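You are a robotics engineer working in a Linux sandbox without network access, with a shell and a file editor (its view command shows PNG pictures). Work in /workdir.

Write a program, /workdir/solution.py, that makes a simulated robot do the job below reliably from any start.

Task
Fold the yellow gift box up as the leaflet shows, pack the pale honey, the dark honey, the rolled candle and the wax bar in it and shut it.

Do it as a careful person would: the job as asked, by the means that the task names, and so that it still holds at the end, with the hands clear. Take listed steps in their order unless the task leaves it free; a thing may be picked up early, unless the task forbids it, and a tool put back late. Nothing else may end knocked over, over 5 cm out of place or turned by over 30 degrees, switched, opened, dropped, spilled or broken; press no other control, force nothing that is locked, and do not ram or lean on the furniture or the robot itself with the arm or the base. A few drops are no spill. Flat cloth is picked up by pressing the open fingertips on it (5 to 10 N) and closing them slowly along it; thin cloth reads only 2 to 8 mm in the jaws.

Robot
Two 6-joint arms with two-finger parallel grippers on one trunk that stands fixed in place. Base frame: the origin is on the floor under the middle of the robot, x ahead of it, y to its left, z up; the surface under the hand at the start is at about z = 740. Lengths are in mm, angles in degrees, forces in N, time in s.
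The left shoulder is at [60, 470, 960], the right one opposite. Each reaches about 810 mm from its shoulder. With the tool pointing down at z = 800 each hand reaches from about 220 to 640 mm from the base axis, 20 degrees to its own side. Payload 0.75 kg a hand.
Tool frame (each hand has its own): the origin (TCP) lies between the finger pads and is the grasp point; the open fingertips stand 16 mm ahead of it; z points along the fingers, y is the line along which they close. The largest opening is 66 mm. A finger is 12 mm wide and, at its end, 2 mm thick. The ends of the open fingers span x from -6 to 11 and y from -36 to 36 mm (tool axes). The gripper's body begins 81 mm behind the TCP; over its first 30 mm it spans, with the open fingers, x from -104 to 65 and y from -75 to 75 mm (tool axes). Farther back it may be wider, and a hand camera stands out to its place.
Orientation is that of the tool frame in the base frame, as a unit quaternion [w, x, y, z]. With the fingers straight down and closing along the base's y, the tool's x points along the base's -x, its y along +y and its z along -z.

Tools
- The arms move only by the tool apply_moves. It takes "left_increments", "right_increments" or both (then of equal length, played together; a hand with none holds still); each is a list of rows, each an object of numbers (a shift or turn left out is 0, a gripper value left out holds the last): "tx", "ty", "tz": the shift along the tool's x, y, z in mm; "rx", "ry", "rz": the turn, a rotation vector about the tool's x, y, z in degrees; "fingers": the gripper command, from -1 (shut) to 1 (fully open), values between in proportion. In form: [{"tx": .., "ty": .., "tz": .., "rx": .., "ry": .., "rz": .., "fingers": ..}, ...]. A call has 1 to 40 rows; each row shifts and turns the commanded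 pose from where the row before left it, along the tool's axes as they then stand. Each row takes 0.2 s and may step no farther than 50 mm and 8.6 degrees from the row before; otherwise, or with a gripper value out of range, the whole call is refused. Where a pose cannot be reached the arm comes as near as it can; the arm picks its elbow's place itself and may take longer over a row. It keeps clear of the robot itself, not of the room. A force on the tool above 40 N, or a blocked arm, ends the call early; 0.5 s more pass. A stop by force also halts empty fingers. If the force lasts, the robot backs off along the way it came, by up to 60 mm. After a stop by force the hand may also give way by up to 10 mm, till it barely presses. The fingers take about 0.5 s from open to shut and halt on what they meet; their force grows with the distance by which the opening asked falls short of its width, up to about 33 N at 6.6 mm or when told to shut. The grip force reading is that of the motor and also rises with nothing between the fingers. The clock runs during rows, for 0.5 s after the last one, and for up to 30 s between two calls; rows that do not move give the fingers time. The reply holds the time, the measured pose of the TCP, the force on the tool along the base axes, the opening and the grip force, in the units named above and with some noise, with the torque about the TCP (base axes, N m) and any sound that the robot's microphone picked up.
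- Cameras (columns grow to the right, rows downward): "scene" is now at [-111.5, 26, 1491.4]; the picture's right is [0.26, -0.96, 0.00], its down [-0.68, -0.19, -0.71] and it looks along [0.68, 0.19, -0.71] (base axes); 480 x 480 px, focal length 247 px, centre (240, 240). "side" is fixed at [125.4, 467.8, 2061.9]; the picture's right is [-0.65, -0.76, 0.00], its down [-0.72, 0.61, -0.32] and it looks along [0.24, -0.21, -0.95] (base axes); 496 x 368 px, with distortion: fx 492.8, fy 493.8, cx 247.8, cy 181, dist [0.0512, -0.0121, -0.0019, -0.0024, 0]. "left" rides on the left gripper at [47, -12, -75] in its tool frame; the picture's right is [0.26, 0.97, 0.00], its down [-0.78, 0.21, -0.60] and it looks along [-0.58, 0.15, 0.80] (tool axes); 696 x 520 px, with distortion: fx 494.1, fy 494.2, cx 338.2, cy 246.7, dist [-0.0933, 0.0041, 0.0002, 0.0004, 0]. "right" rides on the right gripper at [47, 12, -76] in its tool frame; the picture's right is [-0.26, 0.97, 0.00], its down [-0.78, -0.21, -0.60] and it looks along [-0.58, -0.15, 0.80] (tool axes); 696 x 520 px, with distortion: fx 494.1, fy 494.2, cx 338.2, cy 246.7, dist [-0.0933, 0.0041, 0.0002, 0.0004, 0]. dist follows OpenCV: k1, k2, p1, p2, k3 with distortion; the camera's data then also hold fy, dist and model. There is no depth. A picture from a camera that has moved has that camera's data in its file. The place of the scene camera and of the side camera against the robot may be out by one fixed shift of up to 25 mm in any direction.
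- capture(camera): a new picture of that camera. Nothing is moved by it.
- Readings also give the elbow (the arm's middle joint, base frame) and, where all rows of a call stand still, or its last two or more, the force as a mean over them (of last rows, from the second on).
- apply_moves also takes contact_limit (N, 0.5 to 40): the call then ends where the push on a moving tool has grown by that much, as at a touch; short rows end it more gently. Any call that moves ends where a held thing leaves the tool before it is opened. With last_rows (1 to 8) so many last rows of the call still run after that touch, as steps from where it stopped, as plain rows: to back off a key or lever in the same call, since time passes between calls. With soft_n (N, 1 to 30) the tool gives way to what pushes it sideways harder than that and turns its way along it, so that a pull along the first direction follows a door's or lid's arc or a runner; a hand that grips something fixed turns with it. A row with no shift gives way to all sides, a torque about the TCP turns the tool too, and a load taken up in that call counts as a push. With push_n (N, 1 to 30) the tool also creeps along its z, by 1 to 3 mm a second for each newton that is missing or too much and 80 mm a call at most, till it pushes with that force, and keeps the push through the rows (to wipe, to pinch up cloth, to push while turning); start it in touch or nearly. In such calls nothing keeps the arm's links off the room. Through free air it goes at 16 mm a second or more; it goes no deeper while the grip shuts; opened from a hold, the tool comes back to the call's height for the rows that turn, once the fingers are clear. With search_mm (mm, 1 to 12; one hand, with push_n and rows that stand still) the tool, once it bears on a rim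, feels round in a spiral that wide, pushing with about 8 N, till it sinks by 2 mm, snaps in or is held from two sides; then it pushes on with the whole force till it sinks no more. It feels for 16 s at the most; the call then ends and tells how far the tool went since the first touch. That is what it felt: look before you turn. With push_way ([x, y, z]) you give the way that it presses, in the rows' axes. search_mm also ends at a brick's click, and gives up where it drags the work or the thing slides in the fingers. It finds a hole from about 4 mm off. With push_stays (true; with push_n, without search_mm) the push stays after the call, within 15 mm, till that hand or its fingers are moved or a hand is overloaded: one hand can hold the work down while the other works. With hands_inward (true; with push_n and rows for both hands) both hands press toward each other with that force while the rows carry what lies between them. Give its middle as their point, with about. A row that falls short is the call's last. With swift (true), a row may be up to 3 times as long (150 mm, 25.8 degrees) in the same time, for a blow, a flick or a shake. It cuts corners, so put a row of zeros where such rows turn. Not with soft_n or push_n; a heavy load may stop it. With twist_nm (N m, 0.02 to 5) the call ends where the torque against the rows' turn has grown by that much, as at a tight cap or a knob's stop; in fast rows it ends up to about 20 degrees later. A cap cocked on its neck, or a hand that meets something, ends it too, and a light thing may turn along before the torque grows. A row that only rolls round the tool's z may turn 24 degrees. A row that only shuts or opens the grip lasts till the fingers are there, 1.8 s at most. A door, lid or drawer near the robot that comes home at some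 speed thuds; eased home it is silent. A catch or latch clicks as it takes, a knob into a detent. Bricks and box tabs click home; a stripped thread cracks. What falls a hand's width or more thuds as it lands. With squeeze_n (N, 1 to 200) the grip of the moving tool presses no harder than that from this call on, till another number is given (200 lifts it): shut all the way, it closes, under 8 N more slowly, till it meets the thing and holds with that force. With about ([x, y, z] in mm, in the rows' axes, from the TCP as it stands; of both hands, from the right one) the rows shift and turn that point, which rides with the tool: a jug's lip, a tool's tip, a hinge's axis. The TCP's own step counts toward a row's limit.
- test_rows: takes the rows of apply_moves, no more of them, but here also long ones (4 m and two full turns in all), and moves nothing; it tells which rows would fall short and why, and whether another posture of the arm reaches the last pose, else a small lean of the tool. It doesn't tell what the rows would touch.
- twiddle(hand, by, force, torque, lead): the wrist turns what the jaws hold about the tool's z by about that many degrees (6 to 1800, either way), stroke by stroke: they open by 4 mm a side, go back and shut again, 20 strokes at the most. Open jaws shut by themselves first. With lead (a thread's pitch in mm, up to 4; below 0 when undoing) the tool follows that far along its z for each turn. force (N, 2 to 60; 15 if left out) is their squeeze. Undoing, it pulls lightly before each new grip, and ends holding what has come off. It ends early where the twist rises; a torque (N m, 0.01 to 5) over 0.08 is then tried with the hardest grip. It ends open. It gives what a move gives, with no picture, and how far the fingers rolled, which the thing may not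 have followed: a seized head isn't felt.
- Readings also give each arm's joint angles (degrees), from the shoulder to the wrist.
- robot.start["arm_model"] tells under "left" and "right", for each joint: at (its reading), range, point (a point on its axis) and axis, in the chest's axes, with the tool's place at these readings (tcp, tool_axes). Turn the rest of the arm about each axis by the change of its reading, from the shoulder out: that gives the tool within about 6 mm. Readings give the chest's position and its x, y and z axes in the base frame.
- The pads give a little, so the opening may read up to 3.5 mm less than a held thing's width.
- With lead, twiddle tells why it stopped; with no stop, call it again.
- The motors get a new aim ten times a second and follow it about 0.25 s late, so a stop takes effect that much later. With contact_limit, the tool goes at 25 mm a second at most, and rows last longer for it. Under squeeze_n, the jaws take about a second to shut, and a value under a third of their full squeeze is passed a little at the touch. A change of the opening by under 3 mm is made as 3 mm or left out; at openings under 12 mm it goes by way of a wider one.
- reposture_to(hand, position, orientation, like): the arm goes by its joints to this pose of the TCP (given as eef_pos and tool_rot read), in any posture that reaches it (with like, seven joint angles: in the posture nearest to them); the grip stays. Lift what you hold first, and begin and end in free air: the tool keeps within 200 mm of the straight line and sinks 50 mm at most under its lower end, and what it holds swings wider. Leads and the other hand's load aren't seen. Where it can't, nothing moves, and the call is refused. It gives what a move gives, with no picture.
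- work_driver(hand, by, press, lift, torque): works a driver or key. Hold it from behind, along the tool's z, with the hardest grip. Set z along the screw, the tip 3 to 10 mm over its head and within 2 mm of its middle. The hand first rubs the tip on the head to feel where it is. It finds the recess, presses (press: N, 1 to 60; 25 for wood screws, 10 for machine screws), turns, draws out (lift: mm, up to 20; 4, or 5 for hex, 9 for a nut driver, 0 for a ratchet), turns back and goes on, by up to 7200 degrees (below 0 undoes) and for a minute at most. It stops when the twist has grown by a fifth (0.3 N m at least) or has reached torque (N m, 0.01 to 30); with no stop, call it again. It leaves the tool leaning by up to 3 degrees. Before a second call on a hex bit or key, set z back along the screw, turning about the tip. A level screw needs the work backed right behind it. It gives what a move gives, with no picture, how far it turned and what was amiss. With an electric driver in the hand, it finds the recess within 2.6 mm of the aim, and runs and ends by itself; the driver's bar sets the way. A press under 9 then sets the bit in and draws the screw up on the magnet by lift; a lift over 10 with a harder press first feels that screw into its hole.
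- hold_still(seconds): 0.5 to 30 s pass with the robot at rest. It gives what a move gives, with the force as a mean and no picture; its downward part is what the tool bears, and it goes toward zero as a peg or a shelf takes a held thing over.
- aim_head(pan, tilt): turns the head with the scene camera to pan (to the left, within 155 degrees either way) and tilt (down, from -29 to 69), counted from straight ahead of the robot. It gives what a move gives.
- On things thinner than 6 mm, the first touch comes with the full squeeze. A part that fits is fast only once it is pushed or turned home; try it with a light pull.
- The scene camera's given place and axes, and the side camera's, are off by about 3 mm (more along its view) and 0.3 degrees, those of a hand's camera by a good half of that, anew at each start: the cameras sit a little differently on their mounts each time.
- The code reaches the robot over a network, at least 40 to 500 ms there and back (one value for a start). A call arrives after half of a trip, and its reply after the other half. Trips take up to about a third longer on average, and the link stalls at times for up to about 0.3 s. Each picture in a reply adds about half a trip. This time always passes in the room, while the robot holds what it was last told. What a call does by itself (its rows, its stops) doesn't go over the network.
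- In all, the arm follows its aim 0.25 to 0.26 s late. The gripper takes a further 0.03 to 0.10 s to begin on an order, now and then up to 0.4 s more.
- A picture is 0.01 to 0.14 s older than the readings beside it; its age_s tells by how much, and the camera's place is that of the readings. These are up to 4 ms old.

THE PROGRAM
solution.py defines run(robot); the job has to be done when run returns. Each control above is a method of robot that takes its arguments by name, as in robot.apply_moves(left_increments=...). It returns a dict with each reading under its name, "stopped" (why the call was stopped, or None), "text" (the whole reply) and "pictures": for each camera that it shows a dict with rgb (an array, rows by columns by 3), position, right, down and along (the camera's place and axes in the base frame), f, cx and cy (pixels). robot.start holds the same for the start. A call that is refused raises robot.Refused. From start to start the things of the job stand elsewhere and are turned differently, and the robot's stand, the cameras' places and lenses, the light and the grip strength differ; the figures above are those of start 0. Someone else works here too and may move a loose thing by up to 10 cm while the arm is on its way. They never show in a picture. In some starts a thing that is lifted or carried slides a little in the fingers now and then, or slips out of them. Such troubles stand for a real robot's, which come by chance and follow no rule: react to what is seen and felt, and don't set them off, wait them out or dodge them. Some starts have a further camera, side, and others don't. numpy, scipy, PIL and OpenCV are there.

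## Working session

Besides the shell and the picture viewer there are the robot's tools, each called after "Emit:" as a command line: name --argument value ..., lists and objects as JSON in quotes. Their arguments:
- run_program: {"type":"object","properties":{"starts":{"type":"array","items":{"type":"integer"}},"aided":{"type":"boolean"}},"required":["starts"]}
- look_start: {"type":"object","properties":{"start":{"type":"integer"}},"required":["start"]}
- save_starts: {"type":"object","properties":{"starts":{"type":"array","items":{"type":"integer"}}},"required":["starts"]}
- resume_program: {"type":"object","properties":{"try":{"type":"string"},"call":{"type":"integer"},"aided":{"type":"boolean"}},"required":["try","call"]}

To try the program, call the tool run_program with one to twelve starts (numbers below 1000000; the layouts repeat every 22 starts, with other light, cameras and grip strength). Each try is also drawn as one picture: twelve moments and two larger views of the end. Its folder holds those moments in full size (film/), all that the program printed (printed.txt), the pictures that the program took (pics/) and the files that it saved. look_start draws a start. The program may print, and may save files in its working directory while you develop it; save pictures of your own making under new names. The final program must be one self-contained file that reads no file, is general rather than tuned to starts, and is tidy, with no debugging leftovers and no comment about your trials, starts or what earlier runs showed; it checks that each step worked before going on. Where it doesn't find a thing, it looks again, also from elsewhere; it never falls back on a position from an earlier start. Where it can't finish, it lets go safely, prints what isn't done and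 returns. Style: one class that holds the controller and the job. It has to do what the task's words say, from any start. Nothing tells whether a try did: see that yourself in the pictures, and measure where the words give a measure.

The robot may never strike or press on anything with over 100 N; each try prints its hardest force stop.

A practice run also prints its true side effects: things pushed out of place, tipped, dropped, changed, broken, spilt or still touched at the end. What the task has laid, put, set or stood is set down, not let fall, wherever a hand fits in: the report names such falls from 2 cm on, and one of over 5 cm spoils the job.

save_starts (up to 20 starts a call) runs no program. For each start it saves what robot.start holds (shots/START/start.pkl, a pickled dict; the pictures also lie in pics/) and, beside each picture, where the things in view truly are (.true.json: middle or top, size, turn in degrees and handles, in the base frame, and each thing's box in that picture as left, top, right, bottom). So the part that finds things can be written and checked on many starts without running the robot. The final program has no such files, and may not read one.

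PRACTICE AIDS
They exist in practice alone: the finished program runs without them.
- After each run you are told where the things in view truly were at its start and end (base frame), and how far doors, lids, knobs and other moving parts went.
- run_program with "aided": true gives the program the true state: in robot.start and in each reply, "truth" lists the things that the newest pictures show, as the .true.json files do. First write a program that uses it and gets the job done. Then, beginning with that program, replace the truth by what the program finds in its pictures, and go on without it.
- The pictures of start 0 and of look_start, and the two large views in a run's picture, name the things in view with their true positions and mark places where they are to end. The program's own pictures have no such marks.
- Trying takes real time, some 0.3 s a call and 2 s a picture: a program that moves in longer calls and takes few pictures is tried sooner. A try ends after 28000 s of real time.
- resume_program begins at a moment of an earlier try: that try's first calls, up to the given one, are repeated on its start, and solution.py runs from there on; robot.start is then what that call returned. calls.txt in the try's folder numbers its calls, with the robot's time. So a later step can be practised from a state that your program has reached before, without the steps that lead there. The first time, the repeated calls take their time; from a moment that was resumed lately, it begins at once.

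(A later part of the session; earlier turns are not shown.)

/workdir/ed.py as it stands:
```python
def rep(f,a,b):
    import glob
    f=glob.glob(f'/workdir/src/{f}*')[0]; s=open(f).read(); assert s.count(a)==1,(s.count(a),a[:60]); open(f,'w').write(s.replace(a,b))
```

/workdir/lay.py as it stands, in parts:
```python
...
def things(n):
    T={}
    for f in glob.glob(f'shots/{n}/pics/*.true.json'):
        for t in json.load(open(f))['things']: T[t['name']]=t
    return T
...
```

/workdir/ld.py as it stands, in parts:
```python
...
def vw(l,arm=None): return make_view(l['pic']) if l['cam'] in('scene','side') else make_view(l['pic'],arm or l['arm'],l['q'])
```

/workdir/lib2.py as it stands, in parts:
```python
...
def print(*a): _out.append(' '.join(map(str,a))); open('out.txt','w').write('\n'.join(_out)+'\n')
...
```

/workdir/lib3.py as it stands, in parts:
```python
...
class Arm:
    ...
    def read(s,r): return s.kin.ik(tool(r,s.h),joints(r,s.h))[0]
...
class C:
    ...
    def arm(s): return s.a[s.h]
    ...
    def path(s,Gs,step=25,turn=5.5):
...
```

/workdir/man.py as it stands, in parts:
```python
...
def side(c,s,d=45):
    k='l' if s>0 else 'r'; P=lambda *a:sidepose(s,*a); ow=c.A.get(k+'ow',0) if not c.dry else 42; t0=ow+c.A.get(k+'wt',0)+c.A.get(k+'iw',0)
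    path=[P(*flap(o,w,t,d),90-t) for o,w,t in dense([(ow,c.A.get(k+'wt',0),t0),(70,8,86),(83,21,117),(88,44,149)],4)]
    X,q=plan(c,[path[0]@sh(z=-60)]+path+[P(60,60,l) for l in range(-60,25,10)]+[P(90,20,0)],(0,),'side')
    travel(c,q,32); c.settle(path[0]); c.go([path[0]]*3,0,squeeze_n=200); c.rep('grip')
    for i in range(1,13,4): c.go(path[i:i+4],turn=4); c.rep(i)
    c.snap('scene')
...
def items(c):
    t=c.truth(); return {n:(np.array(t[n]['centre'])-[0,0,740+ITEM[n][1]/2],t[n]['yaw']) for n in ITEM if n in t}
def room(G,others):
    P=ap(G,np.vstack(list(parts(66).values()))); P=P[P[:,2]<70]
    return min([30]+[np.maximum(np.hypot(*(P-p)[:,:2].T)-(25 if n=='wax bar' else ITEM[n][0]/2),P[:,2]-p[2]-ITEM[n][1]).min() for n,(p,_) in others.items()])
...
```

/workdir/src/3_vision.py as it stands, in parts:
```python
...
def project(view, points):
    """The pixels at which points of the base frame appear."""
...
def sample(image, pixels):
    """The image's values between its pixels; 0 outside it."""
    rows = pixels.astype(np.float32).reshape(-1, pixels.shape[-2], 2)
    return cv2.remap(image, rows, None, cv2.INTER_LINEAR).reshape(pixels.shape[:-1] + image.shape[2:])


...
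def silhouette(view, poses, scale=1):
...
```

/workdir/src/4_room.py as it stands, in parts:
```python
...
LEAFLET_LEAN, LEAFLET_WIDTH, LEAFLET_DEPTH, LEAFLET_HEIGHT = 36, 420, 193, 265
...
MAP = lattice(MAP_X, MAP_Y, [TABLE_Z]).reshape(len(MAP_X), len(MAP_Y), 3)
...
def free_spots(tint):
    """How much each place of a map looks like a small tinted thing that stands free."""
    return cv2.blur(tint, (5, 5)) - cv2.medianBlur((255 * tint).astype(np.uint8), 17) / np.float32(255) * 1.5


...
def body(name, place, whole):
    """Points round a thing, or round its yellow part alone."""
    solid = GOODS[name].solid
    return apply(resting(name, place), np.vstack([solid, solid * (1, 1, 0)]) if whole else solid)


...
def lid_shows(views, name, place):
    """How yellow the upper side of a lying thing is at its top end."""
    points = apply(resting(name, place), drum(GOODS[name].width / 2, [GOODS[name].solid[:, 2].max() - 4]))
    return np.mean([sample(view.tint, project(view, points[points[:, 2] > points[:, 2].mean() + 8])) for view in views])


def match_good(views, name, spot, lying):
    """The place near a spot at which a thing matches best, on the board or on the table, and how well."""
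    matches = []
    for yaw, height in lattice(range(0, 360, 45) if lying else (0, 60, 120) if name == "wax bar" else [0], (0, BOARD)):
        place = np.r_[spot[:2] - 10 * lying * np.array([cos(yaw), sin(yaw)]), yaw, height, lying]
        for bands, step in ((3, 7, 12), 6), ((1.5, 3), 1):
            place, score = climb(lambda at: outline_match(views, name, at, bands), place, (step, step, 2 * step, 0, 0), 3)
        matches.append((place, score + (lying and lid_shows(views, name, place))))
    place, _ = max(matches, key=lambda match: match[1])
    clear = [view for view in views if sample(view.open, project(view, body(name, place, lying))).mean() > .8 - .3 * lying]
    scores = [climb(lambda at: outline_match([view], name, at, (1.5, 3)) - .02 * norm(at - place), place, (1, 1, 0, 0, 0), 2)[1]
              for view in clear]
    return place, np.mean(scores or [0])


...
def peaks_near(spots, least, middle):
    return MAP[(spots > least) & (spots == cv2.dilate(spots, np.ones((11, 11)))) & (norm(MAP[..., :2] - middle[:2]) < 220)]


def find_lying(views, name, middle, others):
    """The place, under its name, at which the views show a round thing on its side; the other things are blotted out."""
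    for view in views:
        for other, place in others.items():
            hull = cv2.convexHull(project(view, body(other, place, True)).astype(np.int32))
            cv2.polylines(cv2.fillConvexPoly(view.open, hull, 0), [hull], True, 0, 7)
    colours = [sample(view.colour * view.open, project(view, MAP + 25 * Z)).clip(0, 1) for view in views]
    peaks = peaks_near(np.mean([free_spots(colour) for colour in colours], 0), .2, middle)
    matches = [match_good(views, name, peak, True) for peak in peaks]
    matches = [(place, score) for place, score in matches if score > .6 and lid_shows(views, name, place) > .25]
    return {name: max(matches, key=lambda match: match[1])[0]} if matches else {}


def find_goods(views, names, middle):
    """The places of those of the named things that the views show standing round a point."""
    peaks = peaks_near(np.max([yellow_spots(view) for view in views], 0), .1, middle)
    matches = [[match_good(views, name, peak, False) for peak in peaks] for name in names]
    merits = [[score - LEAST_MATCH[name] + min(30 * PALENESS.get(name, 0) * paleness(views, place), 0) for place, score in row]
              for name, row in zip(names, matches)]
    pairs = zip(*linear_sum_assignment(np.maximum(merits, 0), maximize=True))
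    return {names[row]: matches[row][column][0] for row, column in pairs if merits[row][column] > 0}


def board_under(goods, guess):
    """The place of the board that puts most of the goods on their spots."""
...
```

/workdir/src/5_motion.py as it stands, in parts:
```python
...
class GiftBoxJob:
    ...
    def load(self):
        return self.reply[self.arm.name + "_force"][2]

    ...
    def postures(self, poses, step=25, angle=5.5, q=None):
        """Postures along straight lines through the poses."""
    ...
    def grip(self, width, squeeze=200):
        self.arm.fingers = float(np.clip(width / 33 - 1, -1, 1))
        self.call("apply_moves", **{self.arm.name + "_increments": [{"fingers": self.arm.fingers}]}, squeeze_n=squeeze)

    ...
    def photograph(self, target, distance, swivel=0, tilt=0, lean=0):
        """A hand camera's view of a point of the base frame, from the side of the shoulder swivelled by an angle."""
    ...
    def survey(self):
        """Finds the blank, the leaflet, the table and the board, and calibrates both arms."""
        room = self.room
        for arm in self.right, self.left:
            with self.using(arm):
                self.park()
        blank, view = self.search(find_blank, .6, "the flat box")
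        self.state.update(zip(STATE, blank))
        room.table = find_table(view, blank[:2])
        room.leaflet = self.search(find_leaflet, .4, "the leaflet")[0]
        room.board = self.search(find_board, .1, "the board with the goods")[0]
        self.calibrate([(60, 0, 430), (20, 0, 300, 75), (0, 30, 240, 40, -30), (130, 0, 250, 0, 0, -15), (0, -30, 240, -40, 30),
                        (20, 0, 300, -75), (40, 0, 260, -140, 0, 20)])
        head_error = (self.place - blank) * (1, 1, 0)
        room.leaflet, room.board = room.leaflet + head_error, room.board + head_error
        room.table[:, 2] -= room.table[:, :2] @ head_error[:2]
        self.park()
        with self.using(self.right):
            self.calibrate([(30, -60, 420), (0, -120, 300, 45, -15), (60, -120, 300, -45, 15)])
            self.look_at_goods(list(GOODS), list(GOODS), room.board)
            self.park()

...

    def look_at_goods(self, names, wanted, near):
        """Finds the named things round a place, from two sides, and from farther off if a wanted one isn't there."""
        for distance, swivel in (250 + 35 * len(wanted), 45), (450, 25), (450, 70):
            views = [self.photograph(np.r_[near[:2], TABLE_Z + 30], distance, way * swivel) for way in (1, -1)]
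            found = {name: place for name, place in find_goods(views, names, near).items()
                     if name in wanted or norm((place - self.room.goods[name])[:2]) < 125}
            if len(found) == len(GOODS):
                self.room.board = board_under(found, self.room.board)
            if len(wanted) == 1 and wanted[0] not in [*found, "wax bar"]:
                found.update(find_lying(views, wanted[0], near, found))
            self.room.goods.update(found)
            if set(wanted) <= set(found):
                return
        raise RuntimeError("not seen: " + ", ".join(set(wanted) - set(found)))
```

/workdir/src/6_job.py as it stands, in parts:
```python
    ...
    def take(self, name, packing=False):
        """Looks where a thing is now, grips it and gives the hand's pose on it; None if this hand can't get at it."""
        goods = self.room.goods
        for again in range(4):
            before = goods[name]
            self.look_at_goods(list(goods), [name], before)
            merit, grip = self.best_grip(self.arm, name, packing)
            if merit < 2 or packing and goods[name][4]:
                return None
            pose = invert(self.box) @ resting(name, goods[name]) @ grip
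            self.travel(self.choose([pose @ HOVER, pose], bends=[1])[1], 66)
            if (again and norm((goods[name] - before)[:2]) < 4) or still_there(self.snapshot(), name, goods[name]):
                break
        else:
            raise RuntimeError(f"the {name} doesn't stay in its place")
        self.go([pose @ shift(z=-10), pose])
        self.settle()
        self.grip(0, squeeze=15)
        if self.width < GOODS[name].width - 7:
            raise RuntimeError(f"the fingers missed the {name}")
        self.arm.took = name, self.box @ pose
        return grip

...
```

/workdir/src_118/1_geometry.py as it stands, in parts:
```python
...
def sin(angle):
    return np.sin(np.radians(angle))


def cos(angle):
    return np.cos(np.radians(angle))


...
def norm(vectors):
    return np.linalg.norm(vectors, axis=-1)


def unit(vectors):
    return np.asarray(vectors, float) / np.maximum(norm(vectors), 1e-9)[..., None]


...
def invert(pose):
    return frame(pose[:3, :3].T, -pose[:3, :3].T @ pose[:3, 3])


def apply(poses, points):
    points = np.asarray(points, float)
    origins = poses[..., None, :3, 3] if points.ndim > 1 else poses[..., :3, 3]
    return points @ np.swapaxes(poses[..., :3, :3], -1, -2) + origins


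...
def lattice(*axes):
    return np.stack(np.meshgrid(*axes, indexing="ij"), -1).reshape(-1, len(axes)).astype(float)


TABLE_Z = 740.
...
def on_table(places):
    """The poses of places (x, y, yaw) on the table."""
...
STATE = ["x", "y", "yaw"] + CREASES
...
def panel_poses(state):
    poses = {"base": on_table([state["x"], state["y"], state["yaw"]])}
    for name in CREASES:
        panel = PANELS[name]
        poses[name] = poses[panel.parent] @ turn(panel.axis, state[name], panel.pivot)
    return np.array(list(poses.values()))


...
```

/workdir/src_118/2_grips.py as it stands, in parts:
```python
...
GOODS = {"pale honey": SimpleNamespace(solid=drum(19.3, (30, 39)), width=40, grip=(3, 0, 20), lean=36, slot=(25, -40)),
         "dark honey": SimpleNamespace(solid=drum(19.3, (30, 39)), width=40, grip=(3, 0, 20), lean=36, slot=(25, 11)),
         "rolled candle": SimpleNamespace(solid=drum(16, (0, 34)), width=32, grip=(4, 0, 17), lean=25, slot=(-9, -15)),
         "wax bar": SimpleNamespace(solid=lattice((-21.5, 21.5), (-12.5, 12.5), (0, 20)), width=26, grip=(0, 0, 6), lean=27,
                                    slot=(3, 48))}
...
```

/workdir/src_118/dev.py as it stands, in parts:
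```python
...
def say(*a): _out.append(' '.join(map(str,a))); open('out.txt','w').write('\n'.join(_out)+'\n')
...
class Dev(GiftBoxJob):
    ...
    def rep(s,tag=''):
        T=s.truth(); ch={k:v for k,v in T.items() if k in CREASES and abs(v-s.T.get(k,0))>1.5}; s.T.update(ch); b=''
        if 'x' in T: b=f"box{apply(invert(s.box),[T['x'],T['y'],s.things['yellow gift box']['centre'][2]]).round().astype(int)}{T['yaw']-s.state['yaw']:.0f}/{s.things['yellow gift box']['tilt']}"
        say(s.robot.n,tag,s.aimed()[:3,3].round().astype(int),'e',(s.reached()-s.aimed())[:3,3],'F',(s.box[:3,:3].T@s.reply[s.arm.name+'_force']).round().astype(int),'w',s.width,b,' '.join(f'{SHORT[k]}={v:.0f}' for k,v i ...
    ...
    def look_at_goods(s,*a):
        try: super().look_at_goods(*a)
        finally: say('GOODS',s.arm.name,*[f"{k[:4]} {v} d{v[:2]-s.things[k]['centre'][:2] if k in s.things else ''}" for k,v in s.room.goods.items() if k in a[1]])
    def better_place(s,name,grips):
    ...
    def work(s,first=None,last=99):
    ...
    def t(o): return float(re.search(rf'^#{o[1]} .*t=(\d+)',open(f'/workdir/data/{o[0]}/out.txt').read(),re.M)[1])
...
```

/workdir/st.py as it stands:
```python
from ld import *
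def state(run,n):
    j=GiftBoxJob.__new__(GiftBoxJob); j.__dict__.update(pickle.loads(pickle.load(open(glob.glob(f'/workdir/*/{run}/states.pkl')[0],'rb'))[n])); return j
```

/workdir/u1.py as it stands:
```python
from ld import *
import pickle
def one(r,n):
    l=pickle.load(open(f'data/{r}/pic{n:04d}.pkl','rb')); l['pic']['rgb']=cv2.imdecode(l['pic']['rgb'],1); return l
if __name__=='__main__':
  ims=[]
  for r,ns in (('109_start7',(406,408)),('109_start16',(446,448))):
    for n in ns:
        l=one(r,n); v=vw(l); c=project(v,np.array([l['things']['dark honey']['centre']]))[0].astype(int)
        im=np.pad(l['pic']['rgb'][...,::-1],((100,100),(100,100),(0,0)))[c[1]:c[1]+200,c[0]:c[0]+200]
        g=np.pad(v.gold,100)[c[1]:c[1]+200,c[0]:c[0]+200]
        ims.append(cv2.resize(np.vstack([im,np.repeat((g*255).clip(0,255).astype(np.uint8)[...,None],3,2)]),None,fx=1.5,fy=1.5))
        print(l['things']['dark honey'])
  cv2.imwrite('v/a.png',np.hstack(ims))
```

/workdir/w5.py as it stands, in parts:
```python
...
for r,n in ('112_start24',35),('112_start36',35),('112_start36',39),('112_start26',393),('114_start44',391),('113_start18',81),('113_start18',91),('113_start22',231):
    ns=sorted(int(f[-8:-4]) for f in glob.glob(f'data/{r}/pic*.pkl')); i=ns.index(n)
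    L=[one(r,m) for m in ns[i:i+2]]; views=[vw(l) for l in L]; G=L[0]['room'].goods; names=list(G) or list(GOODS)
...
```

```bash
cd /workdir && python3 - <<'E'
from ed import rep
rep(4,'''def match_good(views, name, spot, lying):''','''def clear_views(views, name, place):
    return [view for view in views if sample(view.open, project(view, body(name, place, place[4]))).mean() > .8 - .3 * place[4]]


def match_good(views, name, spot, lying):''')
rep(4,'''    clear = [view for view in views if sample(view.open, project(view, body(name, place, lying))).mean() > .8 - .3 * lying]
''','')
rep(4,'''              for view in clear]''','''              for view in clear_views(views, name, place)]''')
s=open('src/4_room.py').read()
a=s.index('def find_lying('); b=s.index('def find_goods(')
new='''def blot_out(view, state, goods):
    """Hides the box and these things in a view."""
    mask = silhouette(view, panel_poses(state))
    for name, place in goods.items():
        cv2.fillConvexPoly(mask, cv2.convexHull(project(view, body(name, place, True)).astype(np.int32)), 1)
    view.open[cv2.dilate(mask, np.ones((7, 7))) > 0] = 0


def find_lying(views, name, middle):
    """The place, under its name, at which the views show a round thing on its side."""
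    colours = [sample(view.colour * view.open, project(view, MAP + 25 * Z)).clip(0, 1) for view in views]
    peaks = peaks_near(np.mean([free_spots(colour) for colour in colours], 0), .2, middle)
    matches = [match_good(views, name, peak, True) for peak in peaks]
    matches = [(place, score) for place, score in matches if score > .6 and lid_shows(views, name, place) > .25]
    return {name: max(matches, key=lambda match: match[1])[0]} if matches else {}


'''
open('src/4_room.py','w').write(s[:a]+new+s[b:])
s=open('src/5_motion.py').read()
a=s.index('    def look_at_goods(')
new='''    def look_at_goods(self, wanted, near):
        """Finds the things round a place, from two sides, and from farther off if a wanted one isn't there."""
        goods = self.room.goods
        for distance, swivel in (250 + 35 * len(wanted), 45), (450, 25), (450, 70):
            views = [self.photograph(np.r_[near[:2], TABLE_Z + 30], distance, way * swivel) for way in (1, -1)]
            others = [name for name in goods if name not in wanted]
            found = find_goods(views, wanted + [name for name in others if clear_views(views, name, goods[name])], near)
            goods.update(found)
            if len(found) == len(GOODS):
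                self.room.board = board_under(found, self.room.board)
            if len(wanted) == 1 and wanted[0] not in [*found, "wax bar"]:
                for view in views:
                    blot_out(view, self.state, {name: goods[name] for name in others})
                found = find_lying(views, wanted[0], near)
                goods.update(found)
            if set(wanted) <= set(found):
                return
        raise RuntimeError("not seen: " + ", ".join(set(wanted) - set(found)))

'''
open('src/5_motion.py','w').write(s[:a]+new)
rep(5,'self.look_at_goods(list(GOODS), list(GOODS), room.board)','self.look_at_goods(list(GOODS), room.board)')
rep(6,'self.look_at_goods(list(goods), [name], before)','self.look_at_goods([name], before)')
E
sed -i 's/if k in a\[1\]\])/if k in a[0]])/' src/dev.py; grep -n "look_at_goods" dryjob.txt dry.py
cat > slipfull.txt <<'E'
ATTEMPTS=5
class Slip(Dev):
    dropped=(); armed=False
    def convey(s,goal):
        name=s.arm.took[0]
        s.armed=name not in s.dropped and int(s.reply['clock']*10)%4>0; s.dropped+=(name,)
        return super().convey(goal)
    def play(s,postures,*a,**k):
        if not s.armed: return super().play(postures,*a,**k)
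        s.armed=False; rng=np.random.default_rng(int(s.reply['clock']*10)); n=min(int(len(postures)*rng.uniform(.15,1.15))+1,len(postures))
        w=np.r_[np.zeros(n),60,60,60]
        super().play((list(postures)+[postures[-1]]*3)[:n+2],w); s.grip(0); s.arm.in_step=False
        say('DROPPED',n,len(postures))
        raise RuntimeError('test drop')
    def look_at_goods(s,*a):
        try: super().look_at_goods(*a)
        finally: say('TRUE',*[f"{k[:4]} {np.array(s.things[k]['centre'])} tilt {s.things[k].get('tilt')}" for k in a[0] if k in s.things])
def job(robot): Slip(robot).work()
E
cat > w9.py <<'E'
from u1 import *
import os
for d in sorted(glob.glob('data/11[139]_*')+glob.glob('data/109_start7')+glob.glob('data/109_start16')+glob.glob('data/115_start52'))[int(sys.argv[1])::2]:
    r=os.path.basename(d); last=None
    ls=[l for l in (pickle.load(open(f,'rb')) for f in sorted(glob.glob(d+'/pic*.pkl'))) if 'look_at_goods' in l['stack']]
    res=[]
    for a,b in zip(ls[::2],ls[1::2]):
        G=a['room'].goods
        ly=[k for k in G if 40<b['things'].get(k,{}).get('tilt',0)<140 and k!='wax bar']
        if not ly or len(G[ly[0]])<5: continue
        views=[vw(one(r,l['n'])) for l in (a,b)]; k=ly[0]
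        c=views[0].camera; ray=c[:3,:3]@unit((0,-.2,1)); mid=c[:3,3]+ray*(770-c[2,3])/ray[2]
        if min(G,key=lambda k:norm(G[k][:2]-mid[:2]))!=k or len(res)>7: continue
        others=[o for o in G if o!=k]
        f=find_goods(views,[k]+[o for o in others if clear_views(views,o,G[o])],mid); G.update(f)
        if k in f: res.append(f"{a['n']}:STAND"); continue
        for v in views: blot_out(v,a['state'],{o:G[o] for o in others})
        f=find_lying(views,k,mid); t=b['things'][k]
        res.append(f"{a['n']}{k[0]}{t['tilt']}:"+(f"{norm(f[k][:2]-t['centre'][:2]):.0f}" if f else f"none({apply(invert(on_table([a['state'][q] for q in STATE[:3]])),t['centre'])[1]:.0f})"))
    print(r,*res,flush=True)
E
(timeout 560 python3 w9.py 0 & timeout 560 python3 w9.py 1; wait)
```

```text
dryjob.txt:8:        with s.using(s.right): s.look_at_goods(0,list(GOODS),s.room.board); s.park()
dryjob.txt:13:    def look_at_goods(s,n,w,near): [s.photograph(np.r_[near[:2],770],250+35*len(w),a) for a in(45,-45)]
109_start7
109_start16
111_start10
111_start0 85p90:4 89p90:5 93p90:5 101p90:4 105p90:4 109p90:5
111_start4 68p90:4 72p90:5 76p90:none(-246) 84p90:4 88p90:4 92p90:none(-246) 100p90:4 104p90:4
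111_start17 69p90:6 109d90:8 151r90:6
113_start22 67p90:4 76p90:4 204r90:6 213r90:5 231r90:5 237r90:5 252r90:5 261r90:4
113_start18 68p90:17 77p90:none(-276) 81p90:none(-276) 87p90:none(-276) 109p90:none(-276) 118p90:none(-276) 172d90:17 181d90:19
115_start52 403d90:3 407d90:3 411d90:3 419d90:3 423:STAND 427d90:3
113_start7 68p90:8 77p90:9 135d90:8 144d90:9 150d90:9 169d90:8 228r90:9 237r90:8
119_start104 68p90:none(-328) 72:STAND 78p90:none(-328) 83p90:none(-328) 87p90:none(-328) 91p90:3 110p90:3
119_start111
119_start113
119_start115
119_start110 112d66:none(-241) 117d66:none(-241) 121d66:none(-241) 140d74:none(-249) 144d74:4 150d74:none(-249) 154d74:none(-249) 158d74:none(-249)
119_start112
119_start114
119_start116 261r90:14 266r90:11 285r90:13 304r90:12 323r90:15 345r90:12 364r90:15 381r90:12
```

```bash
cd /workdir && sed -i 's/s.look_at_goods(0,list/s.look_at_goods(list/; s/def look_at_goods(s,n,w,near)/def look_at_goods(s,w,near)/' dryjob.txt; cat > w10.py <<'E'
from u1 import *
ims=[]
for r,n,k in eval(sys.argv[1]):
    k=[o for o in GOODS if o[0]==k][0]
    ns=sorted(int(f[-8:-4]) for f in glob.glob(f'data/{r}/pic*.pkl')); i=ns.index(n)
    L=[one(r,m) for m in ns[i:i+2]]; views=[vw(l) for l in L]; G=L[0]['room'].goods; t=np.array(L[1]['things'][k]['centre'])
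    ps,ss=match_good(views,k,t,False)
    for v in views: blot_out(v,L[0]['state'],{o:G[o] for o in G if o!=k})
    p,sc=match_good(views,k,t,True)
    colours = [sample(view.colour * view.open, project(view, MAP + 25 * Z)).clip(0, 1) for view in views]
    sp=np.mean([free_spots(colour) for colour in colours], 0)
    print(r,n,t,p,'lying %.2f lid %.2f stand %.2f spot %.2f'%(sc,lid_shows(views,k,p),ss,sp[norm(MAP[...,:2]-t[:2])<35].max()),len(clear_views(views,k,p)))
    col=[]
    for l,v in zip(L,views):
        c=project(v,t[None])[0].astype(int).clip(0,(696,520)); im=(l['pic']['rgb'][...,::-1]*(.6+.4*v.open[...,None])).astype(np.uint8).copy()
        cv2.polylines(im,[cv2.convexHull(project(v,body(k,p,True)).astype(np.int32))],True,(255,0,0),1)
        col.append(np.pad(im,((80,80),(80,80),(0,0)))[c[1]:c[1]+160,c[0]:c[0]+160])
    ims.append(np.vstack(col))
cv2.imwrite('v/a.png',np.hstack(ims))
E
python3 w10.py "[('119_start104',68,'p'),('119_start104',72,'p'),('119_start104',78,'p'),('119_start104',91,'p'),('113_start18',77,'p'),('113_start18',109,'p'),('113_start18',118,'p'),('115_start52',423,'d'),('119_start110',112,'d')]"
```

```text
119_start104 68 [524. -36. 768.] [526.5 -37.5 -13.    8.    1. ] lying 0.62 lid 0.30 stand 0.55 spot 0.17 2
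119_start104 72 [524. -36. 768.] [526.4 -37.7 345.5   8.    1. ] lying 0.65 lid 0.40 stand 0.61 spot 0.19 2
119_start104 78 [524. -36. 768.] [526.2 -38.  -13.    8.    1. ] lying 0.62 lid 0.44 stand 0.31 spot 0.18 2
119_start104 91 [524. -36. 768.] [526.7 -37.8 -14.5   8.    1. ] lying 0.62 lid 0.41 stand 0.44 spot 0.23 2
113_start18 77 [437.  -8. 760.] [419.4 -15.4 283.    0.    1. ] lying 0.41 lid 0.28 stand 0.46 spot 0.33 2
113_start18 109 [437.  -8. 760.] [422.8 -16.8 189.    0.    1. ] lying 0.00 lid 0.35 stand 0.23 spot 0.07 0
113_start18 118 [437.  -8. 760.] [421.6 -17.6 181.    0.    1. ] lying 0.00 lid 0.41 stand 0.48 spot 0.12 0
115_start52 423 [ 378. -117.  768.] [ 379.8 -118.8  319.     8.     1. ] lying 0.70 lid 0.47 stand 0.58 spot 0.29 2
119_start110 112 [454.  41. 765.] [448.9  42.1 338.    0.    1. ] lying 0.51 lid 0.44 stand 0.14 spot 0.41 2
```

View /workdir/v/a.png

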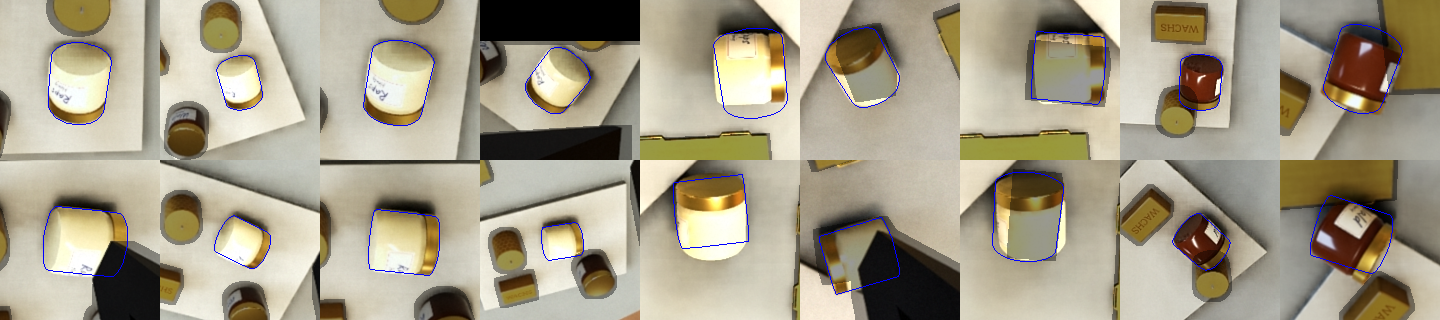

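```bash
cd /workdir && cat > w11.py <<'E'
from u1 import *
import os
F=[];T=[]
for d in sorted(glob.glob('data/11[139]_*')+glob.glob('data/115_start[567]*'))[int(sys.argv[1])::2]:
    r=os.path.basename(d)
    ls=[l for l in (pickle.load(open(f,'rb')) for f in sorted(glob.glob(d+'/pic*.pkl'))) if 'look_at_goods' in l['stack']]
    for a,b in list(zip(ls[::2],ls[1::2]))[1:16]:
        G=a['room'].goods
        if len(G)<1 or len(next(iter(G.values())))<5: continue
        views=[vw(one(r,l['n'])) for l in (a,b)]
        c=views[0].camera; ray=c[:3,:3]@unit((0,-.2,1)); mid=c[:3,3]+ray*(770-c[2,3])/ray[2]
        k=min(G,key=lambda k:norm(G[k][:2]-mid[:2]))
        if k=='wax bar': continue
        for v in views: blot_out(v,a['state'],{o:G[o] for o in G if o!=k})
        colours = [sample(view.colour * view.open, project(view, MAP + 25 * Z)).clip(0, 1) for view in views]
        for p in peaks_near(np.mean([free_spots(colour) for colour in colours], 0), .12, mid):
            pl,sc=match_good(views,k,p,True); lid=lid_shows(views,k,pl)
            t=[(o,b['things'][o].get('tilt',0)) for o in GOODS if o in b['things'] and norm(pl[:2]-b['things'][o]['centre'][:2])<30]
            if sc>.4 and lid>.25 and not t: F.append((round(float(sc),2),r[2:3]+r[9:],a['n'],pl[:2].round().astype(int).tolist()))
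            if t and t[0][0]==k and 40<t[0][1]<140: T.append(round(float(sc),2))
print(sorted(F)[::-1][:12]); print(sorted(T)[:14],len(T))
E
(timeout 560 python3 w11.py 0 & timeout 560 python3 w11.py 1; wait)
```

```text
[(0.64, '560', 377, [736, 104]), (0.64, '560', 377, [733, 102]), (0.63, '560', 377, [726, 99]), (0.57, '9115', 159, [775, 333]), (0.57, '117', 89, [489, 59]), (0.56, '9115', 159, [688, 155]), (0.53, '9115', 159, [646, -6]), (0.53, '9115', 150, [639, 21]), (0.53, '9115', 66, [630, 27]), (0.53, '9104', 50, [739, 102]), (0.52, '9115', 159, [736, 284]), (0.52, '9115', 155, [692, 141])]
[0.0, 0.0, 0.53, 0.57, 0.61, 0.62, 0.62, 0.64, 0.64, 0.72, 0.73, 0.75, 0.75, 0.77] 30
[(0.58, '9110', 117, [748, 306]), (0.57, '9110', 121, [753, 302]), (0.56, '552', 386, [295, -354]), (0.54, '9110', 154, [712, 156]), (0.53, '9110', 117, [711, 158]), (0.52, '9110', 150, [720, 158]), (0.51, '9110', 121, [745, 152]), (0.51, '9110', 121, [733, 231]), (0.51, '9110', 121, [724, 226]), (0.51, '9110', 121, [713, 157]), (0.49, '9110', 179, [202, -57]), (0.49, '9110', 158, [712, 161])]
[0.0, 0.38, 0.4, 0.48, 0.52, 0.53, 0.57, 0.59, 0.59, 0.67, 0.67, 0.68, 0.69, 0.7] 32
```

```bash
cd /workdir && python3 - <<'E'
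from ed import rep
rep(4,'''def blot_out(view, state, goods):
    """Hides the box and these things in a view."""
    mask = silhouette(view, panel_poses(state))
    for name, place in goods.items():
        cv2.fillConvexPoly(mask, cv2.convexHull(project(view, body(name, place, True)).astype(np.int32)), 1)
''','''def blot_out(view, state, room, names):
    """Hides the box, the leaflet and the named things in a view."""
    mask = silhouette(view, panel_poses(state))
    leaflet = on_leaflet(room.leaflet, *lattice((-LEAFLET_WIDTH / 2, LEAFLET_WIDTH / 2), (0, 300)).T)
    for points in [leaflet] + [body(name, room.goods[name], True) for name in names]:
        cv2.fillConvexPoly(mask, cv2.convexHull(project(view, points).astype(np.int32)), 1)
''')
rep(4,''', 0), .2, middle)
    matches = [match_good(views, name, peak, True) for peak in peaks]
    matches = [(place, score) for place, score in matches if score > .6 and lid_shows(views, name, place) > .25]
    return {name: max(matches, key=lambda match: match[1])[0]} if matches else {}
''',''', 0), .12, middle)
    matches = [match_good(views, name, peak, True) for peak in peaks]
    merits = [score - norm((place - middle)[:2]) / 1500 - (lid_shows(views, name, place) < .25) for place, score in matches]
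    return {name: matches[np.argmax(merits)][0]} if max(merits, default=0) > .48 else {}
''')
rep(4,'''def leaflet_likeness(''','''def on_leaflet(places, across, up):
    return apply(on_table(places), np.c_[up * sin(LEAFLET_LEAN), across, up * cos(LEAFLET_LEAN)])


def leaflet_likeness(''')
rep(4,'''    points = apply(on_table(places), np.c_[up * sin(LEAFLET_LEAN), across, up * cos(LEAFLET_LEAN)])
    total = shown = 0
    for view in views:
        tint, seen = (sample(image, project(view, points)) for image in (view.tint, view.open))
''','''    total = shown = 0
    for view in views:
        tint, seen = (sample(image, project(view, on_leaflet(places, across, up))) for image in (view.tint, view.open))
''')
rep(4,'"pale honey": .56, "dark honey": .56','"pale honey": .58, "dark honey": .58')
E
sed -i "s/blot_out(v,a\['state'\],{o:G\[o\] for o in others})/blot_out(v,a['state'],a['room'],others)/; s/f=find_lying(views,k,mid)/f=find_lying(views,k,np.r_[mid,0,0])/" w9.py; (timeout 560 python3 w9.py 0 & timeout 560 python3 w9.py 1; wait) | grep -E "none|STAND"; ./mk < dryjob.txt; python3 dry.py "[3]" | cut -c1-100; ./mk < slipfull.txt
```

```text
111_start4 68p90:4 72p90:5 76p90:none(-246) 84p90:4 88p90:4 92p90:5 100p90:4 104p90:4
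113_start18 68p90:17 77p90:18 81p90:none(-276) 87p90:none(-276) 109p90:106 118p90:none(-276) 172d90:17 181d90:19
119_start110 112d66:6 117d66:none(-241) 121d66:none(-241) 140d74:1 144d74:4 150d74:none(-249) 154d74:none(-249) 158d74:none(-249)
119_start104 68p90:7 72:STAND 78p90:3 83p90:none(-328) 87p90:3 91p90:3 110p90:3
3 ok 380 975 DRY 300,380,-4 m30| 405,380,-14 m27| 425,380,-8 m30| 445,390,-12 m27| 445,335,20 m30| 3
; 
```

```bash
cd /workdir && python3 - <<'E'
from ed import rep
rep(5,'blot_out(view, self.state, {name: goods[name] for name in others})','blot_out(view, self.state, self.room, others)')
E
cat > w12.py <<'E'
from u1 import *
from st import state
j=state('115_start52',384); vs=[vw(one('115_start52',n)) for n in (403,405)]
j.photograph=lambda *a: vs.pop(0)
j.look_at_goods(['dark honey'],j.room.goods['dark honey']); print(j.room.goods)
E
python3 w12.py; ./mk < slipfull.txt; cp -r src src_120
```

```text
{'dark honey': array([ 379.8, -119.2,  315. ,    8. ,    1. ]), 'rolled candle': array([ 393.8, -158.8,    9.5,    8. ,    0. ]), 'wax bar': array([324.5, -99.5,  50.5,   8. ,   0. ])}
```

Emit:
run_program --starts '[117,118,119,120,121,122,123,124,125,126]' --aided true

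```text
start 117: the program ran to its end; ended at 1362 s after 658 calls; force stops 0; side effects: none; picture: runs/120_start117/film.png
truly, at the start (base frame, mm): yellow gift box middle [424.0, 284.0, 741.0], turned -112.0 degrees; pale honey middle [380.0, -136.0, 767.0], turned 44.0 degrees; yellow gift box inside top [428.0, 282.0, 743.0], turned -112.0 degrees; dark honey middle [437.0, -80.0, 767.0], turned 44.0 degrees; rolled candle middle [449.0, -208.0, 765.0], turned 44.0 degrees; wax bar middle [507.0, -152.0, 758.0], turned 134.0 degrees; yellow gift box back wall middle [506.0, 251.0, 741.0], turned to -0.0 degrees (shut 90.0, open 0.0); yellow gift box right outer wall middle [378.0, 168.0, 741.0], turned to -0.0 degrees (shut 90.0, open 0.0); yellow gift box front wall middle [343.0, 317.0, 741.0], turned to 0.0 degrees (shut 90.0, open 0.0); yellow gift box right back ear middle [462.0, 145.0, 741.0], turned to 0.0 degrees (shut 90.0, open 0.0); yellow gift box right front ear middle [301.0, 209.0, 741.0], turned to -0.0 degrees (shut 90.0, open 0.0); yellow gift box right wall top middle [365.0, 136.0, 741.0], turned to 0.0 degrees (shut 90.0, open 0.0); yellow gift box left outer wall middle [471.0, 400.0, 741.0], turned to -0.0 degrees (shut 90.0, open 0.0); yellow gift box left back ear middle [547.0, 359.0, 741.0], turned to 0.0 degrees (shut 90.0, open 0.0); yellow gift box lid middle [586.0, 219.0, 741.0], turned to -0.0 degrees (shut 90.0, open 0.0); yellow gift box right inner wall middle [352.0, 104.0, 741.0], turned to 0.0 degrees (shut 90.0, open 0.0)
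truly, at the end (base frame, mm): yellow gift box middle [436.0, 264.0, 741.0], turned -60.0 degrees; pale honey middle [482.0, 240.0, 762.0], turned 36.0 degrees; dark honey middle [452.0, 286.0, 762.0], turned 141.0 degrees; rolled candle middle [437.0, 245.0, 760.0], turned 139.0 degrees; wax bar middle [411.0, 304.0, 753.0], turned -148.0 degrees; yellow gift box left wall top middle [391.0, 342.0, 804.0], turned to 93.4 degrees (shut 90.0, open 0.0); yellow gift box lid middle [437.0, 265.0, 804.0], turned to 89.8 degrees (shut 90.0, open 0.0); yellow gift box left lid wing middle [396.0, 335.0, 780.0], turned to 90.9 degrees (shut 90.0, open 0.0); yellow gift box left front ear middle [363.0, 326.0, 772.0], turned to 89.5 degrees (shut 90.0, open 0.0); yellow gift box left outer wall middle [389.0, 345.0, 773.0], turned to 89.6 degrees (shut 90.0, open 0.0); yellow gift box left inner wall middle [393.0, 339.0, 773.0], turned to 85.9 degrees (shut 90.0, open 0.0); yellow gift box tuck flap middle [390.0, 237.0, 775.0], turned to 89.8 degrees (shut 90.0, open 0.0); yellow gift box left back ear middle [418.0, 358.0, 771.0], turned to 89.5 degrees (shut 90.0, open 0.0); yellow gift box front wall middle [387.0, 236.0, 773.0], turned to 89.2 degrees (shut 90.0, open 0.0); yellow gift box right wall top middle [482.0, 187.0, 804.0], turned to 93.5 degrees (shut 90.0, open 0.0); yellow gift box back wall middle [485.0, 293.0, 773.0], turned to 91.1 degrees (shut 90.0, open 0.0)
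truly, parts that move: yellow gift box back wall turns from 90 (shut) to 0 (open) degrees: -0 at the start, -0 to 147 on the way, 91.1 at the end; yellow gift box right outer wall turns from 90 (shut) to 0 (open) degrees: -0 at the start, -0 to 90.4 on the way, 89.6 at the end; yellow gift box front wall turns from 90 (shut) to 0 (open) degrees: 0 at the start, 0 to 146.7 on the way, 89.2 at the end; yellow gift box right back ear turns from 90 (shut) to 0 (open) degrees: 0 at the start, -11.4 to 134.9 on the way, 89.5 at the end; yellow gift box right front ear turns from 90 (shut) to 0 (open) degrees: -0 at the start, -10.2 to 152.7 on the way, 89.5 at the end; yellow gift box right wall top turns from 90 (shut) to 0 (open) degrees: 0 at the start, 0 to 99.7 on the way, 93.5 at the end; yellow gift box left outer wall turns from 90 (shut) to 0 (open) degrees: -0 at the start, -0 to 90.4 on the way, 89.6 at the end; yellow gift box left back ear turns from 90 (shut) to 0 (open) degrees: 0 at the start, -23.1 to 132.6 on the way, 89.5 at the end

start 118: the program ran to its end; ended at 1708 s after 686 calls; force stops 0; side effects: none; picture: runs/120_start118/film.png
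truly, at the start (base frame, mm): yellow gift box middle [294.0, 208.0, 741.0], turned -104.0 degrees; pale honey middle [323.0, -226.0, 767.0], turned 141.0 degrees; yellow gift box inside top [298.0, 207.0, 743.0], turned -104.0 degrees; dark honey middle [261.0, -176.0, 767.0], turned 141.0 degrees; rolled candle middle [386.0, -149.0, 765.0], turned 141.0 degrees; wax bar middle [324.0, -98.0, 758.0], turned -129.0 degrees; honey gift fittings board middle [324.0, -162.0, 744.0], turned 141.0 degrees; yellow gift box right back ear middle [351.0, 76.0, 741.0], turned to 0.0 degrees (shut 90.0, open 0.0); yellow gift box back wall middle [379.0, 187.0, 741.0], turned to -0.0 degrees (shut 90.0, open 0.0); yellow gift box right outer wall middle [264.0, 87.0, 741.0], turned to -0.0 degrees (shut 90.0, open 0.0); yellow gift box right wall top middle [256.0, 53.0, 741.0], turned to 0.0 degrees (shut 90.0, open 0.0); yellow gift box right lid wing middle [439.0, 65.0, 741.0], turned to 0.0 degrees (shut 90.0, open 0.0); yellow gift box right inner wall middle [248.0, 20.0, 741.0], turned to 0.0 degrees (shut 90.0, open 0.0); yellow gift box lid middle [463.0, 167.0, 741.0], turned to -0.0 degrees (shut 90.0, open 0.0); yellow gift box right front ear middle [182.0, 117.0, 741.0], turned to -0.0 degrees (shut 90.0, open 0.0); yellow gift box front wall middle [208.0, 229.0, 741.0], turned to 0.0 degrees (shut 90.0, open 0.0)
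truly, at the end (base frame, mm): yellow gift box middle [450.0, 265.0, 741.0], turned -59.0 degrees; pale honey middle [493.0, 242.0, 762.0], turned 104.0 degrees; dark honey middle [464.0, 286.0, 762.0], turned -150.0 degrees; rolled candle middle [447.0, 243.0, 760.0], turned -69.0 degrees; wax bar middle [423.0, 303.0, 753.0], turned -149.0 degrees; yellow gift box left wall top middle [404.0, 343.0, 804.0], turned to 93.1 degrees (shut 90.0, open 0.0); yellow gift box lid middle [450.0, 265.0, 804.0], turned to 89.1 degrees (shut 90.0, open 0.0); yellow gift box left lid wing middle [409.0, 335.0, 781.0], turned to 92.4 degrees (shut 90.0, open 0.0); yellow gift box left front ear middle [377.0, 326.0, 772.0], turned to 89.5 degrees (shut 90.0, open 0.0); yellow gift box left outer wall middle [402.0, 346.0, 773.0], turned to 89.6 degrees (shut 90.0, open 0.0); yellow gift box left inner wall middle [406.0, 339.0, 773.0], turned to 86.3 degrees (shut 90.0, open 0.0); yellow gift box tuck flap middle [404.0, 238.0, 776.0], turned to 90.5 degrees (shut 90.0, open 0.0); yellow gift box left back ear middle [430.0, 358.0, 771.0], turned to 89.5 degrees (shut 90.0, open 0.0); yellow gift box front wall middle [401.0, 236.0, 773.0], turned to 89.2 degrees (shut 90.0, open 0.0); yellow gift box right wall top middle [497.0, 188.0, 804.0], turned to 93.6 degrees (shut 90.0, open 0.0); yellow gift box back wall middle [498.0, 294.0, 773.0], turned to 91.1 degrees (shut 90.0, open 0.0)
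truly, parts that move: yellow gift box right back ear turns from 90 (shut) to 0 (open) degrees: 0 at the start, -13.3 to 138.5 on the way, 89.5 at the end; yellow gift box back wall turns from 90 (shut) to 0 (open) degrees: -0 at the start, -0 to 148.4 on the way, 91.1 at the end; yellow gift box right outer wall turns from 90 (shut) to 0 (open) degrees: -0 at the start, -0 to 90.4 on the way, 89.6 at the end; yellow gift box right wall top turns from 90 (shut) to 0 (open) degrees: 0 at the start, 0 to 99.7 on the way, 93.6 at the end; yellow gift box right lid wing turns from 90 (shut) to 0 (open) degrees: 0 at the start, 0 to 159.4 on the way, 91.8 at the end; yellow gift box right inner wall turns from 90 (shut) to 0 (open) degrees: 0 at the start, -0.1 to 99.6 on the way, 85.7 at the end; yellow gift box lid turns from 90 (shut) to 0 (open) degrees: -0 at the start, -8.9 to 89.1 on the way, 89.1 at the end; yellow gift box right front ear turns from 90 (shut) to 0 (open) degrees: -0 at the start, -11.7 to 155.3 on the way, 89.5 at the end

start 119: the program ran to its end; ended at 1387 s after 672 calls; force stops 0; side effects: none; picture: runs/120_start119/film.png
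truly, at the start (base frame, mm): yellow gift box middle [430.0, 183.0, 741.0], turned -51.0 degrees; pale honey middle [467.0, -192.0, 767.0], turned 167.0 degrees; yellow gift box inside top [433.0, 186.0, 743.0], turned -51.0 degrees; dark honey middle [389.0, -175.0, 767.0], turned 167.0 degrees; rolled candle middle [489.0, -95.0, 765.0], turned 167.0 degrees; wax bar middle [411.0, -77.0, 758.0], turned -103.0 degrees; yellow gift box front wall middle [361.0, 129.0, 741.0], turned to 0.0 degrees (shut 90.0, open 0.0); yellow gift box left front ear middle [290.0, 219.0, 741.0], turned to -0.0 degrees (shut 90.0, open 0.0); yellow gift box right front ear middle [434.0, 39.0, 741.0], turned to -0.0 degrees (shut 90.0, open 0.0); honey gift fittings board middle [439.0, -135.0, 744.0], turned 167.0 degrees; yellow gift box left outer wall middle [352.0, 281.0, 741.0], turned to -0.0 degrees (shut 90.0, open 0.0); yellow gift box right outer wall middle [508.0, 86.0, 741.0], turned to -0.0 degrees (shut 90.0, open 0.0); yellow gift box left wall top middle [330.0, 308.0, 741.0], turned to 0.0 degrees (shut 90.0, open 0.0); yellow gift box back wall middle [499.0, 238.0, 741.0], turned to -0.0 degrees (shut 90.0, open 0.0); yellow gift box right wall top middle [530.0, 58.0, 741.0], turned to 0.0 degrees (shut 90.0, open 0.0); yellow gift box left inner wall middle [309.0, 335.0, 741.0], turned to 0.0 degrees (shut 90.0, open 0.0)
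truly, at the end (base frame, mm): yellow gift box middle [462.0, 256.0, 741.0], turned -62.0 degrees; pale honey middle [506.0, 225.0, 762.0], turned -167.0 degrees; yellow gift box inside top [466.0, 258.0, 743.0], turned -62.0 degrees; dark honey middle [480.0, 275.0, 762.0], turned -98.0 degrees; rolled candle middle [459.0, 233.0, 760.0], turned -35.0 degrees; wax bar middle [441.0, 296.0, 753.0], turned 29.0 degrees; yellow gift box left wall top middle [420.0, 335.0, 804.0], turned to 93.6 degrees (shut 90.0, open 0.0); yellow gift box lid middle [463.0, 256.0, 804.0], turned to 89.1 degrees (shut 90.0, open 0.0); yellow gift box left lid wing middle [424.0, 328.0, 781.0], turned to 90.8 degrees (shut 90.0, open 0.0); yellow gift box left front ear middle [392.0, 320.0, 772.0], turned to 89.5 degrees (shut 90.0, open 0.0); yellow gift box left outer wall middle [418.0, 338.0, 773.0], turned to 89.6 degrees (shut 90.0, open 0.0); yellow gift box left inner wall middle [422.0, 332.0, 773.0], turned to 85.7 degrees (shut 90.0, open 0.0); yellow gift box tuck flap middle [415.0, 230.0, 776.0], turned to 90.5 degrees (shut 90.0, open 0.0); yellow gift box front wall middle [412.0, 229.0, 773.0], turned to 89.2 degrees (shut 90.0, open 0.0); yellow gift box left back ear middle [447.0, 350.0, 771.0], turned to 89.5 degrees (shut 90.0, open 0.0); yellow gift box right wall top middle [505.0, 176.0, 804.0], turned to 93.1 degrees (shut 90.0, open 0.0)
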